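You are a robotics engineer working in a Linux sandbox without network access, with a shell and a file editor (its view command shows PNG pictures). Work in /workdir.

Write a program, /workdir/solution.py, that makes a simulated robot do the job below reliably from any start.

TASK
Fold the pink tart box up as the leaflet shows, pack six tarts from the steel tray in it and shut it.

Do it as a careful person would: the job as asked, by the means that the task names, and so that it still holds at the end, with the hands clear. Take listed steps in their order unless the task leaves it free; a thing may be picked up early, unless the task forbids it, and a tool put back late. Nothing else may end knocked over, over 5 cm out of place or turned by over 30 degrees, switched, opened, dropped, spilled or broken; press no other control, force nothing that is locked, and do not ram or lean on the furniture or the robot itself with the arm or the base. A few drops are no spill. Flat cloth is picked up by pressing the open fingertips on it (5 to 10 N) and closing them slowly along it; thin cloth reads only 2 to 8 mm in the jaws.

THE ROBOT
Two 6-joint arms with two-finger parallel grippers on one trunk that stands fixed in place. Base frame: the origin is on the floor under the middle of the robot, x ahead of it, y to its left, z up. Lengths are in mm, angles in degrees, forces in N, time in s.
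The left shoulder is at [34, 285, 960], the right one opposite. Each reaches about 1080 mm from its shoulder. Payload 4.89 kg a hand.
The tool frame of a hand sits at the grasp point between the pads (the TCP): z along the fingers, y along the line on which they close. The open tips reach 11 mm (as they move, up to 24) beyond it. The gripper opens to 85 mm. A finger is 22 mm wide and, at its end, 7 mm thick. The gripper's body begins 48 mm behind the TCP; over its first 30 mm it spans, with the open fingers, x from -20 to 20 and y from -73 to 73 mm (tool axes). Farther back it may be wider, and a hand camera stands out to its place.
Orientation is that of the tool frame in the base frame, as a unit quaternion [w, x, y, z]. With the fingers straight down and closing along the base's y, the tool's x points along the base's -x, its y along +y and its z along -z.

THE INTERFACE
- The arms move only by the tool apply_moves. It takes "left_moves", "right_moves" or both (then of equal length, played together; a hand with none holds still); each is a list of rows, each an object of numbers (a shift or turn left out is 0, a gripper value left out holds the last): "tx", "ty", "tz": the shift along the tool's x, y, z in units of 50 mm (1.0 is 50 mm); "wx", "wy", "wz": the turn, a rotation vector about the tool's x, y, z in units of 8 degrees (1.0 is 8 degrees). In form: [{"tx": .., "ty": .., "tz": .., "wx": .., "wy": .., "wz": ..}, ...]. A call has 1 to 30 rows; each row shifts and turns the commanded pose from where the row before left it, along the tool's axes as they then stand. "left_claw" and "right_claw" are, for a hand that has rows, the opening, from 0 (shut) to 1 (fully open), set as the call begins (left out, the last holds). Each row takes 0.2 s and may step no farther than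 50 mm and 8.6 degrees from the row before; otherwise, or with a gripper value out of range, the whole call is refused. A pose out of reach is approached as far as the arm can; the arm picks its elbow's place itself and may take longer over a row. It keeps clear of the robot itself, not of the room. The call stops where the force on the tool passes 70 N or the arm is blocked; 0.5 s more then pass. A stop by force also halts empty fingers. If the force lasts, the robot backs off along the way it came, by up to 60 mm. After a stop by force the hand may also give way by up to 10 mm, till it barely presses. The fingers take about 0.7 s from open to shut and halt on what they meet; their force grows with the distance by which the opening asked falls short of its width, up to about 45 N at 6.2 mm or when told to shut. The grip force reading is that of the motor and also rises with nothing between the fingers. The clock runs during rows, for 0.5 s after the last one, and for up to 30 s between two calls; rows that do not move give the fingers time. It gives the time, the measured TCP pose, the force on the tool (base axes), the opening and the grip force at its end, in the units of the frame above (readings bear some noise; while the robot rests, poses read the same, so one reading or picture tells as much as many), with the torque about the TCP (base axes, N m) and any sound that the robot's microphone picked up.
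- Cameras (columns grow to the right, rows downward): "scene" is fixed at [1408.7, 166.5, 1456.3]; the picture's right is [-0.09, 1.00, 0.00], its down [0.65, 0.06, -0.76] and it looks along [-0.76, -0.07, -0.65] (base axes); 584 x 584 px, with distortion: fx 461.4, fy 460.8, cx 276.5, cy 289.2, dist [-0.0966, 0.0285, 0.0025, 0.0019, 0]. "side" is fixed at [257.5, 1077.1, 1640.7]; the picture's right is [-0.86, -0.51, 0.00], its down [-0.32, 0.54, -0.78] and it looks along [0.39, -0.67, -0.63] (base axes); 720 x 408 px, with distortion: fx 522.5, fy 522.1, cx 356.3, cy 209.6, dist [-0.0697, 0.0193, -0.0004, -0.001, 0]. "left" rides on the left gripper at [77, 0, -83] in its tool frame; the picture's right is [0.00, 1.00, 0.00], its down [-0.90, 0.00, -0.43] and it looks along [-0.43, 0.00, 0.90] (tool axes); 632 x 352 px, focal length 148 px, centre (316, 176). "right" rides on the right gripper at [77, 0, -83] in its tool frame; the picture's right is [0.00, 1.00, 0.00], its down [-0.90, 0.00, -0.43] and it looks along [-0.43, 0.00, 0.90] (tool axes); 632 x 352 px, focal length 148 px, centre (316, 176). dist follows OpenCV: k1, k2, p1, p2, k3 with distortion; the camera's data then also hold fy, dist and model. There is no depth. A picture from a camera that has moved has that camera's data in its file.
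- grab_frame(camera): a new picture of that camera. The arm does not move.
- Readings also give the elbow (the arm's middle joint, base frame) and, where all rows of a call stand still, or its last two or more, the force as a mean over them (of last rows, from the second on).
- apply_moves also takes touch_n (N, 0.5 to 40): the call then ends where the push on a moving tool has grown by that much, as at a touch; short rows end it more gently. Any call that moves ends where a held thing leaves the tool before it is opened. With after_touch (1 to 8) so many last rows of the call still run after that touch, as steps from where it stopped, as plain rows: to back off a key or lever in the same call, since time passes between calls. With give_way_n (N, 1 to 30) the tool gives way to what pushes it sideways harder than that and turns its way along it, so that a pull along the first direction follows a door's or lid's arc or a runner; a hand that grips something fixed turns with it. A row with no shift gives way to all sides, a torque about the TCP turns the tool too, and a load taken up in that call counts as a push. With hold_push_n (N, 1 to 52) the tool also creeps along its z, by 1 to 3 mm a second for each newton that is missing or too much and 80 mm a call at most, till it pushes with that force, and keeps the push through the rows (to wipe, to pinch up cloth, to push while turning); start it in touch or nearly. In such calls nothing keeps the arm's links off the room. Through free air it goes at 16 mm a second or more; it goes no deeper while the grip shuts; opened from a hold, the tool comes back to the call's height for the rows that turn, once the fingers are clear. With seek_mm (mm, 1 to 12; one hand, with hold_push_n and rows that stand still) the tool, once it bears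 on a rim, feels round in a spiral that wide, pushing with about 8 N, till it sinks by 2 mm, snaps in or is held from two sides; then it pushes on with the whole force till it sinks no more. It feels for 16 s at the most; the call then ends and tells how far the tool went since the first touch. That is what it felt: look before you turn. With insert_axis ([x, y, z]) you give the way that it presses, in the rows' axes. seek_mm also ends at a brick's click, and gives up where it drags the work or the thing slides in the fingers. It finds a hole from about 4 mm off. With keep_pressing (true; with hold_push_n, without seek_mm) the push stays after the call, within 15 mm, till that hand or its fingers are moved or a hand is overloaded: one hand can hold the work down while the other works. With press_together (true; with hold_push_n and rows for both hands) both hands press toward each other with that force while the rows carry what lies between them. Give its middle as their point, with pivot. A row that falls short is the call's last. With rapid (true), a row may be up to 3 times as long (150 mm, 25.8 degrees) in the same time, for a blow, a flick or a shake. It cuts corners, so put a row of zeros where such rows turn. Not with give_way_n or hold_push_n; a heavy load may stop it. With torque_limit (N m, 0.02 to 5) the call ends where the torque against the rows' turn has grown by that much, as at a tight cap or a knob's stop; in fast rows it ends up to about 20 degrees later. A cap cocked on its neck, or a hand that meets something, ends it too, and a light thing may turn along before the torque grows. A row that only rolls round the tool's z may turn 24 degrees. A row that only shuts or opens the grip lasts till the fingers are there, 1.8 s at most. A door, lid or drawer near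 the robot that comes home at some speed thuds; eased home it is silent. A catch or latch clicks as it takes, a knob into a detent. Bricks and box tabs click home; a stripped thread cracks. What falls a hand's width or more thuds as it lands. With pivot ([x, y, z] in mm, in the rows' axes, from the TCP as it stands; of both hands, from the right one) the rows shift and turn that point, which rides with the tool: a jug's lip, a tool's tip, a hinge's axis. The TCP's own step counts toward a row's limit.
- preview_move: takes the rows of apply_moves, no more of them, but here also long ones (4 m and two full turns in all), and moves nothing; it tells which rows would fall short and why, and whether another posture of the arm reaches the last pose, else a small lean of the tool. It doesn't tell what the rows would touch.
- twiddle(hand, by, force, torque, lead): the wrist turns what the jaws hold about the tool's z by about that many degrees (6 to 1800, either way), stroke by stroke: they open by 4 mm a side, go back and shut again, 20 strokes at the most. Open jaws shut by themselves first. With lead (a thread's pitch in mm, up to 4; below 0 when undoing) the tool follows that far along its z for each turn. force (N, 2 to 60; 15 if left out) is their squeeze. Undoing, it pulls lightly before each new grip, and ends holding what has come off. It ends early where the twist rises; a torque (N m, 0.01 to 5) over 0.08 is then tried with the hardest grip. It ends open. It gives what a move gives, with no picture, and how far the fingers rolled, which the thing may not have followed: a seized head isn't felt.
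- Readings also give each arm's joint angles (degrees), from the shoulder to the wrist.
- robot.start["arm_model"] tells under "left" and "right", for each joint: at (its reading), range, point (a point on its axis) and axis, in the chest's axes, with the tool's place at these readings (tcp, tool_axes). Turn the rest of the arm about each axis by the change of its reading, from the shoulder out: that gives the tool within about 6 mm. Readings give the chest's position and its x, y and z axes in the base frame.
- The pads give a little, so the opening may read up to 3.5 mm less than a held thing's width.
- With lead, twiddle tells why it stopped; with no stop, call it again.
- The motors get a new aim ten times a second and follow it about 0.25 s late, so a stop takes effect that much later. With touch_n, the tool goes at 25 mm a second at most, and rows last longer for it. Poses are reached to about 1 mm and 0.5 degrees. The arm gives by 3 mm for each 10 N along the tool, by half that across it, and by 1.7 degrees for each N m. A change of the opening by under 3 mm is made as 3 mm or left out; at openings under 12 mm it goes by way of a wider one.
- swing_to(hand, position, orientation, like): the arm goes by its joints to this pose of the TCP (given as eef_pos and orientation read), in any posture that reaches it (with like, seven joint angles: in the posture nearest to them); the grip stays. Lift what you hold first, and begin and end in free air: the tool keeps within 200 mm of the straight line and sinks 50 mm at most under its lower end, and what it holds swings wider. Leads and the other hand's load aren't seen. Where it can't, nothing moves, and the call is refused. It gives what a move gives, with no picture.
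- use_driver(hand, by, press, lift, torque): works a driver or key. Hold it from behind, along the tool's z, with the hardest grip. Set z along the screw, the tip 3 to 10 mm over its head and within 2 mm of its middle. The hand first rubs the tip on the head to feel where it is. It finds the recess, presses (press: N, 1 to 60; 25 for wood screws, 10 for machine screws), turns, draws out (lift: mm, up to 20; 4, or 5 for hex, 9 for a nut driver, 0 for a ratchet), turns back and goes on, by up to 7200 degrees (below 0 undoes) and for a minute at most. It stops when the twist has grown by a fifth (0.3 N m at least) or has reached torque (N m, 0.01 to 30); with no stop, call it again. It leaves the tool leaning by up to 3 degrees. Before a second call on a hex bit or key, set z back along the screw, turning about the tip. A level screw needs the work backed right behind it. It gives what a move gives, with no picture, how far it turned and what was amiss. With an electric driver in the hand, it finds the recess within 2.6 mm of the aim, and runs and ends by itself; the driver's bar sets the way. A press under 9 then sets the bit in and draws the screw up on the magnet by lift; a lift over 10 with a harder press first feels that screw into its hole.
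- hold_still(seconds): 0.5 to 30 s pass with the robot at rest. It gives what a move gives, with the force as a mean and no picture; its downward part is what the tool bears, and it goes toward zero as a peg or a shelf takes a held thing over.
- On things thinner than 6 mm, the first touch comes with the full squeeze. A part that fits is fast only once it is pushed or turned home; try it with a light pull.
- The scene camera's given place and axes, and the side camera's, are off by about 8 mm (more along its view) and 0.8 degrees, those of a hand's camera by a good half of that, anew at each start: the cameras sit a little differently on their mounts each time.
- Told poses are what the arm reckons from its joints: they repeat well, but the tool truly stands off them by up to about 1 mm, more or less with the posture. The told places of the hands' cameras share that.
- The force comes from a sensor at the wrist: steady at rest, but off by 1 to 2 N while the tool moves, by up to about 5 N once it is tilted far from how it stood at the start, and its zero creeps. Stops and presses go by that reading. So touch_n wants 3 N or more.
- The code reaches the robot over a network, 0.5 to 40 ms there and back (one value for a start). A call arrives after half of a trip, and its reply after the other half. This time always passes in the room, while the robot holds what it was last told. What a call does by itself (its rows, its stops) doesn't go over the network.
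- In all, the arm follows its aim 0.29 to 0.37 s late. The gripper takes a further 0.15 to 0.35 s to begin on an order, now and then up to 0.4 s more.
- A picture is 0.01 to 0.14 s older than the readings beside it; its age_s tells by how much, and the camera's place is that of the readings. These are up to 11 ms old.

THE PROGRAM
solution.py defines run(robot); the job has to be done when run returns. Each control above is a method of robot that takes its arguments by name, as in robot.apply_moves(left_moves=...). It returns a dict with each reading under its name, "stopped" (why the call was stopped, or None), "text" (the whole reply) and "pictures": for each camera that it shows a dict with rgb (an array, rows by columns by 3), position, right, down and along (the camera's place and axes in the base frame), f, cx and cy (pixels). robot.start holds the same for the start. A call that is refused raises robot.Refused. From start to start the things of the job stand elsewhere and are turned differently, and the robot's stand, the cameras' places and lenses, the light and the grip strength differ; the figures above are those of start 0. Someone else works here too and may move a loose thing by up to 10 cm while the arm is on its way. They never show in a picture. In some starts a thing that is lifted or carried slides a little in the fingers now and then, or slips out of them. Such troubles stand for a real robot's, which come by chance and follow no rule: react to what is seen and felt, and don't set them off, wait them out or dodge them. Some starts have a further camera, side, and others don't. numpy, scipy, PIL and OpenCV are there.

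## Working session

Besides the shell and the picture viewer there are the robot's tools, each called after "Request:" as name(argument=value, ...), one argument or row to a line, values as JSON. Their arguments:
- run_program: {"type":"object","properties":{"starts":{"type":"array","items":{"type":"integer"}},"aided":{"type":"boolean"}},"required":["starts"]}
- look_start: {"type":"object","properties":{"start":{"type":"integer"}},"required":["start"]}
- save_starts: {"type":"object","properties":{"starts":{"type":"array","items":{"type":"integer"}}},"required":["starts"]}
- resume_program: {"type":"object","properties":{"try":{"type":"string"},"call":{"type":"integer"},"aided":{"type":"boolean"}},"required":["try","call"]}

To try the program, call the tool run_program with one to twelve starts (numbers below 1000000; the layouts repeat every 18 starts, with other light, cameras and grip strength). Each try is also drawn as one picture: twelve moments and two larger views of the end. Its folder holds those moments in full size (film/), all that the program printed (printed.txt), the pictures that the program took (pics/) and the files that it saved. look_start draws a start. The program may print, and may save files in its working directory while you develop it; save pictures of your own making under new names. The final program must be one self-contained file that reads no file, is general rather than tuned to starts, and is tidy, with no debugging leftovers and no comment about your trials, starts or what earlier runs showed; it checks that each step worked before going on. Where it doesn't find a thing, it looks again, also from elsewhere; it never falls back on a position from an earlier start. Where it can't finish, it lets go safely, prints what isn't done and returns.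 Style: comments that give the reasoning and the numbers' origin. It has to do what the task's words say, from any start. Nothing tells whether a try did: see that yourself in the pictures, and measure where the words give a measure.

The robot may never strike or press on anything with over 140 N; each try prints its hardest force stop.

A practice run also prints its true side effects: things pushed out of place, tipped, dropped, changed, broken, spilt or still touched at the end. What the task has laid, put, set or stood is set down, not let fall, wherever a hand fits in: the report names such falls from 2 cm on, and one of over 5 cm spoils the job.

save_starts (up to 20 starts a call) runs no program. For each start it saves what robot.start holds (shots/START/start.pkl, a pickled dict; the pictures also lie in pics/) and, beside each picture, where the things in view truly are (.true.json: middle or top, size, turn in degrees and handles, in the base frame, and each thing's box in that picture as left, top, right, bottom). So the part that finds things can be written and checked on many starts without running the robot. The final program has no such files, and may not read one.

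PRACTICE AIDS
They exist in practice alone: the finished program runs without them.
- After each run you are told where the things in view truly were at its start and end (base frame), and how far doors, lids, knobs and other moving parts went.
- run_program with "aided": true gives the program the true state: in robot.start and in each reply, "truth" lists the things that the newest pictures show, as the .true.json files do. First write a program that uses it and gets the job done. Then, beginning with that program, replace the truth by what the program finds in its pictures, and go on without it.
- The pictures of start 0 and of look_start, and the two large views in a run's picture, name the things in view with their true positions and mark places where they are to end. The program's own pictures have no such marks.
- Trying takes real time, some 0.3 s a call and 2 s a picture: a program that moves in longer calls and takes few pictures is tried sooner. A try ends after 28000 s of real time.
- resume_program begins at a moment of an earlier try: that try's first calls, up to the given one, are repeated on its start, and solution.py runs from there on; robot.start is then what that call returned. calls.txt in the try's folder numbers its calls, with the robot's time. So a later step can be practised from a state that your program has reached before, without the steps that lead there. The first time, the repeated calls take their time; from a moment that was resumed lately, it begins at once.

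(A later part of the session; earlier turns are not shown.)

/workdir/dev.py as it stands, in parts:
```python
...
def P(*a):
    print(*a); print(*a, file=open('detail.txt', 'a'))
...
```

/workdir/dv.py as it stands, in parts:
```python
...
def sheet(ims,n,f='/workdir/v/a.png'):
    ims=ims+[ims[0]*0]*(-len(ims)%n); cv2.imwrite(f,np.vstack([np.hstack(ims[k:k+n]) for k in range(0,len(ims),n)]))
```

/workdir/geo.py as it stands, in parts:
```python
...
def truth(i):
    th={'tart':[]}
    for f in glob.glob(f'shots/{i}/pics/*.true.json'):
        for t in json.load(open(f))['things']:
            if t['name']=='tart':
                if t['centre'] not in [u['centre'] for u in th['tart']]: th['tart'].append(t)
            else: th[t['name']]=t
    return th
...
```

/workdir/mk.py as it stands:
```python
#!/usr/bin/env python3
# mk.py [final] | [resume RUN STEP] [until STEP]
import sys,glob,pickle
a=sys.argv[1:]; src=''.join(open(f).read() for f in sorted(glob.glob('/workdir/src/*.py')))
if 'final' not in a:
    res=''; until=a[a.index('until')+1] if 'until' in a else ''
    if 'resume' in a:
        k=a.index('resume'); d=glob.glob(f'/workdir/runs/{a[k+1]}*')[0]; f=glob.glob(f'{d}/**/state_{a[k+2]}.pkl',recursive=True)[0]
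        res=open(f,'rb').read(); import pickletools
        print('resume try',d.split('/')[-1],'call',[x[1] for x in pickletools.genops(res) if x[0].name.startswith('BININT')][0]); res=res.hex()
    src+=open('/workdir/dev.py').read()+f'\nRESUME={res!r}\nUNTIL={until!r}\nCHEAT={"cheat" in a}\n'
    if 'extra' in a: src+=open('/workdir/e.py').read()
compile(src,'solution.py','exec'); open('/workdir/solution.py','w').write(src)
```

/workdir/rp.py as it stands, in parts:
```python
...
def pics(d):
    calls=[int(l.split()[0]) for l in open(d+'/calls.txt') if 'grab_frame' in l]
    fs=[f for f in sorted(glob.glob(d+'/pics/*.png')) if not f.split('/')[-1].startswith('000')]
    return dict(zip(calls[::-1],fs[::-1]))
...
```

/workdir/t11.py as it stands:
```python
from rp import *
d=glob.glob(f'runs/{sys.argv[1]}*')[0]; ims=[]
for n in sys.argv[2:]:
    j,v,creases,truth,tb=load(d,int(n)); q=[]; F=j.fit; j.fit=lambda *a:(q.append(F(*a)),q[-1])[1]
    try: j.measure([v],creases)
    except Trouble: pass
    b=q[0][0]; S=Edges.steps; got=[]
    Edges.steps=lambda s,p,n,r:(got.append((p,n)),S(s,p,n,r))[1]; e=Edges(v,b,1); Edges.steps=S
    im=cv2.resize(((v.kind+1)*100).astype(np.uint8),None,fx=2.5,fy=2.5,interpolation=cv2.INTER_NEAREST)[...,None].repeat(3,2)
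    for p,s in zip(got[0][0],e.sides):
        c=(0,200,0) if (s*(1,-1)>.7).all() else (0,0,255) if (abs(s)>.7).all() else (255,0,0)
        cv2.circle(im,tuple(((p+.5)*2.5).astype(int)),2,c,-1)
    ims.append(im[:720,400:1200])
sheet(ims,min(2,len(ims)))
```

View /workdir/runs/047_start5/film.png

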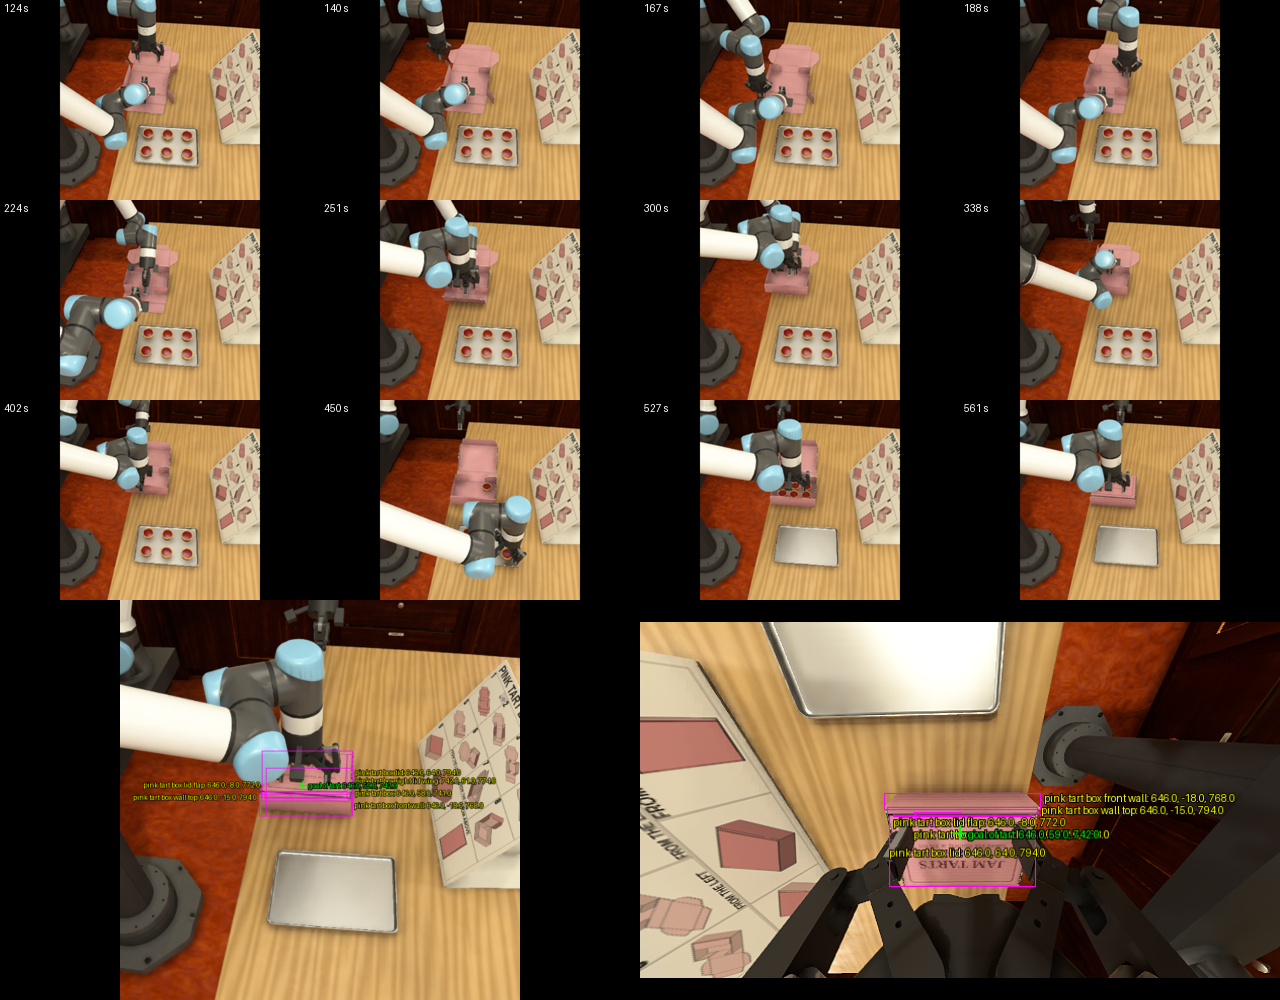

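```bash
cd /workdir; sed -n '/== crease_wall_top/,/== crease_lid/p;/== raise_lid/,/^#200/p;/== shut/,$p' runs/047_start5/detail.txt | grep -v "see#" | sed 's/  */ /g' | cut -c1-110
```

```text
== crease_wall_top #95 t=198.3 [606.1 126.5 739.4] -1.2
#96 203.5 travel:559 l[ 9 208 32]F[ 0 -1 -0]w0 r[ -5 -94 31]F[1 0 1]w0 
#97 205.5 drag:640 l[ 10 209 8]F[-0 -1 0]w0 r[ -5 -94 8]F[1 0 1]w0 STOP 
#98 208.6 drag:651 l[ 11 208 7]F[ 5 -4 12]w0 r[ -5 -95 7]F[ 1 -2 10]w0 
#99 209.8 drag:652 l[ 8 209 42]F[-0 -1 -0]w0 r[ -6 -94 42]F[ 1 1 -0]w0 
#100 212.3 travel:559 r[ -31 -260 170]F[0 1 0]w0 
#101 214.8 travel:559 l[ 30 60 177]F[ 0 0 -0]w85 
#103 217.3 travel:559 r[ 1 -230 130]F[-1 -1 1]w0 
#104 220.8 travel:559 l[ -0 -88 67]F[-1 -2 -0]w0 
#105 223.6 pin:615 l[ 0 -89 12]F[-0 -2 -1]w0 
#106 225.1 pin:618 l[ 1 -89 6]F[-11 -2 38]w0 
#107 230.9 travel:559 r[ 1 -164 110]F[0 1 0]w85 
#109 236.0 travel:559 r[ -93 -235 20]F[-0 1 1]w0 
#110 239.6 scoop:849 r[ -93 -200 -16]F[-0 -0 0]w0 
#111 245.2 crease_wall_top:865 r[ -15 -104 23]F[-0 -3 2]w0 wt=132 iw=10
#112 247.3 crease_wall_top:867 r[ -15 -201 40]F[0 0 1]w0 wt=67 iw=1
#113 251.4 travel:559 r[ 0 -150 111]F[-0 1 0]w85 
 CHEAT wall top
#115 253.0 unpin:622 l[ -2 -100 50]F[-0 -2 -0]w0 
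== roll_front_wall #115 t=253.0 [604.7 138.8 739.4] -0.0
#116 255.2 travel:559 l[-0 36 67]F[-0 -2 -0]w0 
#117 258.1 pin:615 l[ 0 35 12]F[-0 -2 0]w0 
#118 259.6 pin:618 l[ 0 35 6]F[-10 -3 40]w0 
#119 261.5 travel:559 r[ -0 -40 111]F[ 0 -0 0]w85 
#121 266.5 travel:559 r[ -93 -180 19]F[-0 -0 1]w0 
#122 269.9 scoop:849 r[ -93 -145 -16]F[-0 -0 1]w0 
#123 275.0 roll_front_wall:884 r[ 0 -85 41]F[-1 -2 -1]w0 fw=77
#124 276.1 roll_front_wall:887 r[ 1 -83 45]F[-0 -2 2]w22 fw=82
#125 277.4 roll_front_wall:888 r[ 0 -69 59]F[-2 -2 -1]w44 fw=76
#126 279.9 roll_front_wall:889 r[ 1 -56 40]F[ 0 -0 8]w45 fw=85 wt=87 iw=28 nfe=93 ffe=93
#127 282.2 roll_front_wall:891 r[ 0 -62 6]F[1 2 3]w32 fw=89 wt=99 iw=59 nfe=90 ffe=90
#128 283.4 roll_front_wall:894 r[ 0 -62 5]F[ 3 13 -2]w25 iw=63
#129 285.1 roll_front_wall:895 r[ -0 -68 7]F[-0 16 -1]w18 wt=78 iw=92
#130 287.4 roll_front_wall:896 r[ 0 -71 7]F[-1 10 0]w8 wt=73 iw=107
#131 290.9 roll_front_wall:898 r[ 0 -74 69]F[-0 1 0]w30 wt=85 iw=94
#132 292.4 roll_front_wall:901 r[ 0 -73 57]F[1 0 0]w0 
#133 293.9 roll_front_wall:902 r[ 1 -73 56]F[-1 -0 12]w0 
#134 295.3 roll_front_wall:903 r[ 1 -74 110]F[ 0 1 -0]w0 fs=91 ns=91
#135 300.0 travel:559 r[ -0 -60 111]F[-0 1 0]w85 
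 CHEAT front wall
#137 301.7 unpin:622 l[-2 50 52]F[-0 -2 -1]w0 
== crease_lid #137 t=301.7 [606.6 123.1 739.4] -0.3
== raise_lid #174 t=386.9 [606.1 129.6 739.4] -0.7
#175 391.9 travel:559 l[-94 319 101]F[-1 -3 -0]w85 r[-20 -73 65]F[0 1 1]w26 
#176 394.2 raise_lid:941 r[-20 -73 25]F[-0 0 1]w26 
#177 396.3 raise_lid:943 r[-20 -73 25]F[ 0 -0 1]w8 
#178 398.9 travel:559 l[-93 320 20]F[-0 -3 0]w0 
#179 402.5 scoop:849 l[-93 286 -16]F[-0 -2 -1]w0 
#180 408.8 raise_lid:947 l[-92 57 174]F[-0 -2 -0]w0 
#181 413.4 raise_lid:948 l[-94 330 89]F[-0 -2 -0]w0 
#182 415.9 raise_lid:951 r[-20 -72 25]F[0 1 1]w8 
#183 418.0 raise_lid:952 r[-20 -73 100]F[-0 0 0]w26 
== pack #183 t=418.0 [644.6 60. 739.4] 0.2
#184 422.4 travel:559 r[ 0 -90 111]F[-0 0 0]w85 
 CHEAT back wall
 CHEAT lid
#186 426.3 travel:559 r[ 20 -340 187]F[1 0 1]w85 
#188 429.4 travel:559 r[ 160 -229 52]F[0 0 1]w59 
#190 430.3 carry:973 r[ 159 -230 34]F[1 0 0]w59 
#191 432.0 carry:974 r[ 159 -231 9]F[1 0 1]w59 
#192 434.1 carry:976 r[ 159 -231 9]F[1 0 1]w46 STOP 
#193 435.4 carry:976 r[ 159 -229 8]F[0 0 0]w44 STOP 
#194 436.3 carry:976 r[ 159 -230 8]F[0 0 0]w44 
#195 437.4 carry:977 r[ 159 -230 37]F[0 0 0]w44 
#197 440.9 carry:979 r[56 33 28]F[0 1 0]w44 bw=35
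#198 442.1 carry:980 r[57 33 8]F[1 1 3]w44 
#199 444.6 carry:981 r[57 33 78]F[ 0 -0 0]w52 
 carry [ 806.8 -169.2 759.9] (57, 33) [([57, 34, 14], 0)]
#201 447.7 travel:559 r[ 161 -311 51]F[0 0 1]w59 
#203 448.6 carry:973 r[ 161 -309 33]F[1 0 0]w59 
#204 450.3 carry:974 r[ 161 -309 8]F[0 0 1]w59 
#205 452.1 carry:976 r[ 161 -309 9]F[ 0 -0 2]w44 
#206 453.2 carry:977 r[ 160 -309 36]F[0 0 0]w44 
#208 457.3 carry:979 r[ 1 34 28]F[0 1 1]w44 
#209 458.6 carry:980 r[ 2 34 7]F[-0 -0 2]w44 
#210 461.1 carry:981 r[ 2 34 78]F[1 0 0]w52 
 carry [ 808.8 -251.2 759.9] (1, 33) [([1, 33, 14], 0)]
#212 463.7 travel:559 r[ 79 -232 54]F[0 0 1]w60 
#214 464.6 carry:973 r[ 79 -231 33]F[0 0 1]w60 
#215 466.3 carry:974 r[ 78 -231 8]F[1 0 1]w60 
#216 468.6 carry:976 r[ 78 -231 8]F[1 0 3]w43 
#217 469.7 carry:977 r[ 79 -231 36]F[ 0 0 -0]w43 
#219 472.8 carry:979 r[ 57 -20 28]F[-0 0 0]w43 
#220 474.0 carry:980 r[ 58 -20 8]F[ 0 -0 3]w43 
#221 476.5 carry:981 r[ 57 -20 78]F[0 0 0]w52 
 carry [ 725.8 -172.2 759.9] (57, -21) [([58, -20, 14], 0)]
#223 479.4 travel:559 r[ 82 -312 53]F[1 0 1]w59 
#225 480.3 carry:973 r[ 81 -311 33]F[0 0 1]w59 
#226 481.9 carry:974 r[ 81 -311 8]F[1 0 1]w59 
#227 483.9 carry:976 r[ 81 -311 8]F[1 0 1]w44 STOP 
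#228 484.8 carry:976 r[ 81 -311 8]F[0 0 1]w44 
#229 485.9 carry:977 r[ 81 -312 36]F[0 0 0]w44 
#231 489.6 carry:979 r[ 1 -21 28]F[1 0 0]w44 
#232 490.8 carry:980 r[ 1 -21 7]F[0 1 0]w44 
#233 493.3 carry:981 r[ 1 -22 78]F[1 0 0]w52 
 carry [ 728.8 -252.2 759.9] (1, -21) [([0, -22, 14], 0)]
#235 495.8 travel:559 r[ -1 -233 53]F[0 1 0]w59 
#237 496.7 carry:973 r[ -1 -233 32]F[1 0 1]w59 
#238 498.4 carry:974 r[ -0 -233 8]F[1 0 1]w59 
#239 500.2 carry:976 r[ -0 -233 8]F[1 0 2]w44 
#240 501.3 carry:977 r[ -1 -233 36]F[ 1 0 -0]w44 
#242 504.8 carry:979 r[-56 33 28]F[1 0 0]w44 
#243 506.1 carry:980 r[-56 33 8]F[ 0 -0 4]w44 
#244 508.8 carry:981 r[-57 33 78]F[0 1 0]w52 
 carry [ 645.8 -174.2 759.9] (-55, 33) [([-57, 33, 14], 0)]
#246 511.8 travel:559 r[ 0 -313 53]F[1 0 1]w60 
#248 512.7 carry:973 r[ 3 -313 33]F[1 0 0]w60 
#249 514.4 carry:974 r[ 3 -313 8]F[1 1 1]w60 
#250 516.7 carry:976 r[ 3 -313 9]F[0 0 3]w43 
#251 517.8 carry:977 r[ 3 -313 36]F[ 0 0 -0]w43 
#253 521.2 carry:979 r[-54 -20 28]F[1 1 1]w43 
#254 522.5 carry:980 r[-54 -20 7]F[1 1 2]w43 
#255 525.0 carry:981 r[-54 -20 77]F[ 0 1 -0]w52 
 carry [ 648.8 -254.2 759.9] (-55, -21) [([-54, -21, 14], 0)]
== shut #256 t=525.0 [646. 58.8 739.4] 0.3
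== shut #256 t=525.0 [646. 58.8 739.4] 0.3
#257 527.5 travel:559 r[ 0 -90 112]F[0 1 0]w85 
#257 527.5 travel:559 r[ 0 -90 112]F[0 1 0]w85 
#259 531.7 travel:559 l[ -0 310 70]F[-1 -2 -0]w0 r[ 0 -97 30]F[-0 -0 1]w0 
#259 531.7 travel:559 l[ -0 310 70]F[-1 -2 -0]w0 r[ 0 -97 30]F[-0 -0 1]w0 
#260 532.7 shut:1007 l[ -0 245 43]F[-0 -2 -1]w0 r[ -0 -84 30]F[ 0 -0 1]w0 
#260 532.7 shut:1007 l[ -0 245 43]F[-0 -2 -1]w0 r[ -0 -84 30]F[ 0 -0 1]w0 
#261 536.6 shut:1008 l[ 0 76 165]F[-0 -1 -1]w0 lid=6
#261 536.6 shut:1008 l[ 0 76 165]F[-0 -1 -1]w0 lid=6
#262 540.3 shut:1010 l[-1 19 79]F[-0 -2 1]w0 bw=90 lid=68
#262 540.3 shut:1010 l[-1 19 79]F[-0 -2 1]w0 bw=90 lid=68
#263 542.4 shut:1011 r[ -0 -85 82]F[0 0 1]w0 
#263 542.4 shut:1011 r[ -0 -85 82]F[0 0 1]w0 
#264 544.6 shut:1012 r[ 0 -65 73]F[ 1 -2 2]w0 lid=71 flap=106
#264 544.6 shut:1012 r[ 0 -65 73]F[ 1 -2 2]w0 lid=71 flap=106
#265 546.3 shut:1013 l[-1 15 69]F[-2 2 8]w0 r[ -0 -70 61]F[ 0 -3 -1]w0 lid=79
#265 546.3 shut:1013 l[-1 15 69]F[-2 2 8]w0 r[ -0 -70 61]F[ 0 -3 -1]w0 lid=79
#266 548.6 shut:1014 r[ -1 -125 96]F[0 0 1]w0 lid=82 flap=96
#266 548.6 shut:1014 r[ -1 -125 96]F[0 0 1]w0 lid=82 flap=96
#267 550.2 shut:1015 l[-0 12 56]F[-3 1 13]w0 lid=92 flap=88
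#267 550.2 shut:1015 l[-0 12 56]F[-3 1 13]w0 lid=92 flap=88
#268 551.7 shut:1016 l[-0 12 56]F[-3 1 11]w0 
#268 551.7 shut:1016 l[-0 12 56]F[-3 1 11]w0 
#269 554.0 shut:1017 l[ -0 11 162]F[-1 -2 -1]w0 bw=88
#269 554.0 shut:1017 l[ -0 11 162]F[-1 -2 -1]w0 bw=88
#270 556.7 travel:559 l[ -0 260 169]F[-0 -2 -1]w0 
#270 556.7 travel:559 l[ -0 260 169]F[-0 -2 -1]w0 
#271 560.5 travel:559 r[ 0 -91 111]F[1 0 0]w85 
#271 560.5 travel:559 r[ 0 -91 111]F[1 0 0]w85 
end 2 {'fw': 94, 'wt': 86, 'fbe': 90, 'iw': 93, 'fs': 91, 'ns': 90, 'nfe': 90, 'ffe': 90, 'bw': 88, 'nbe': 90,
end 2 {'fw': 94, 'wt': 86, 'fbe': 90, 'iw': 93, 'fs': 91, 'ns': 90, 'nfe': 90, 'ffe': 90, 'bw': 88, 'nbe': 90,
```

```bash
cd /workdir
python3 - <<'E'
from rp import *
d='runs/047_start5'; P=pics(d); ims=[]
for n in (114,136,185,189,196,200,256,258,272):
    im=cv2.imread(P[n])[:300,110:522].copy(); cv2.putText(im,str(n),(5,16),0,.5,(0,255,0),1); ims.append(cv2.resize(im,None,fx=1.25,fy=1.25))
sheet(ims,3)
E
```

```text
(no output)
```

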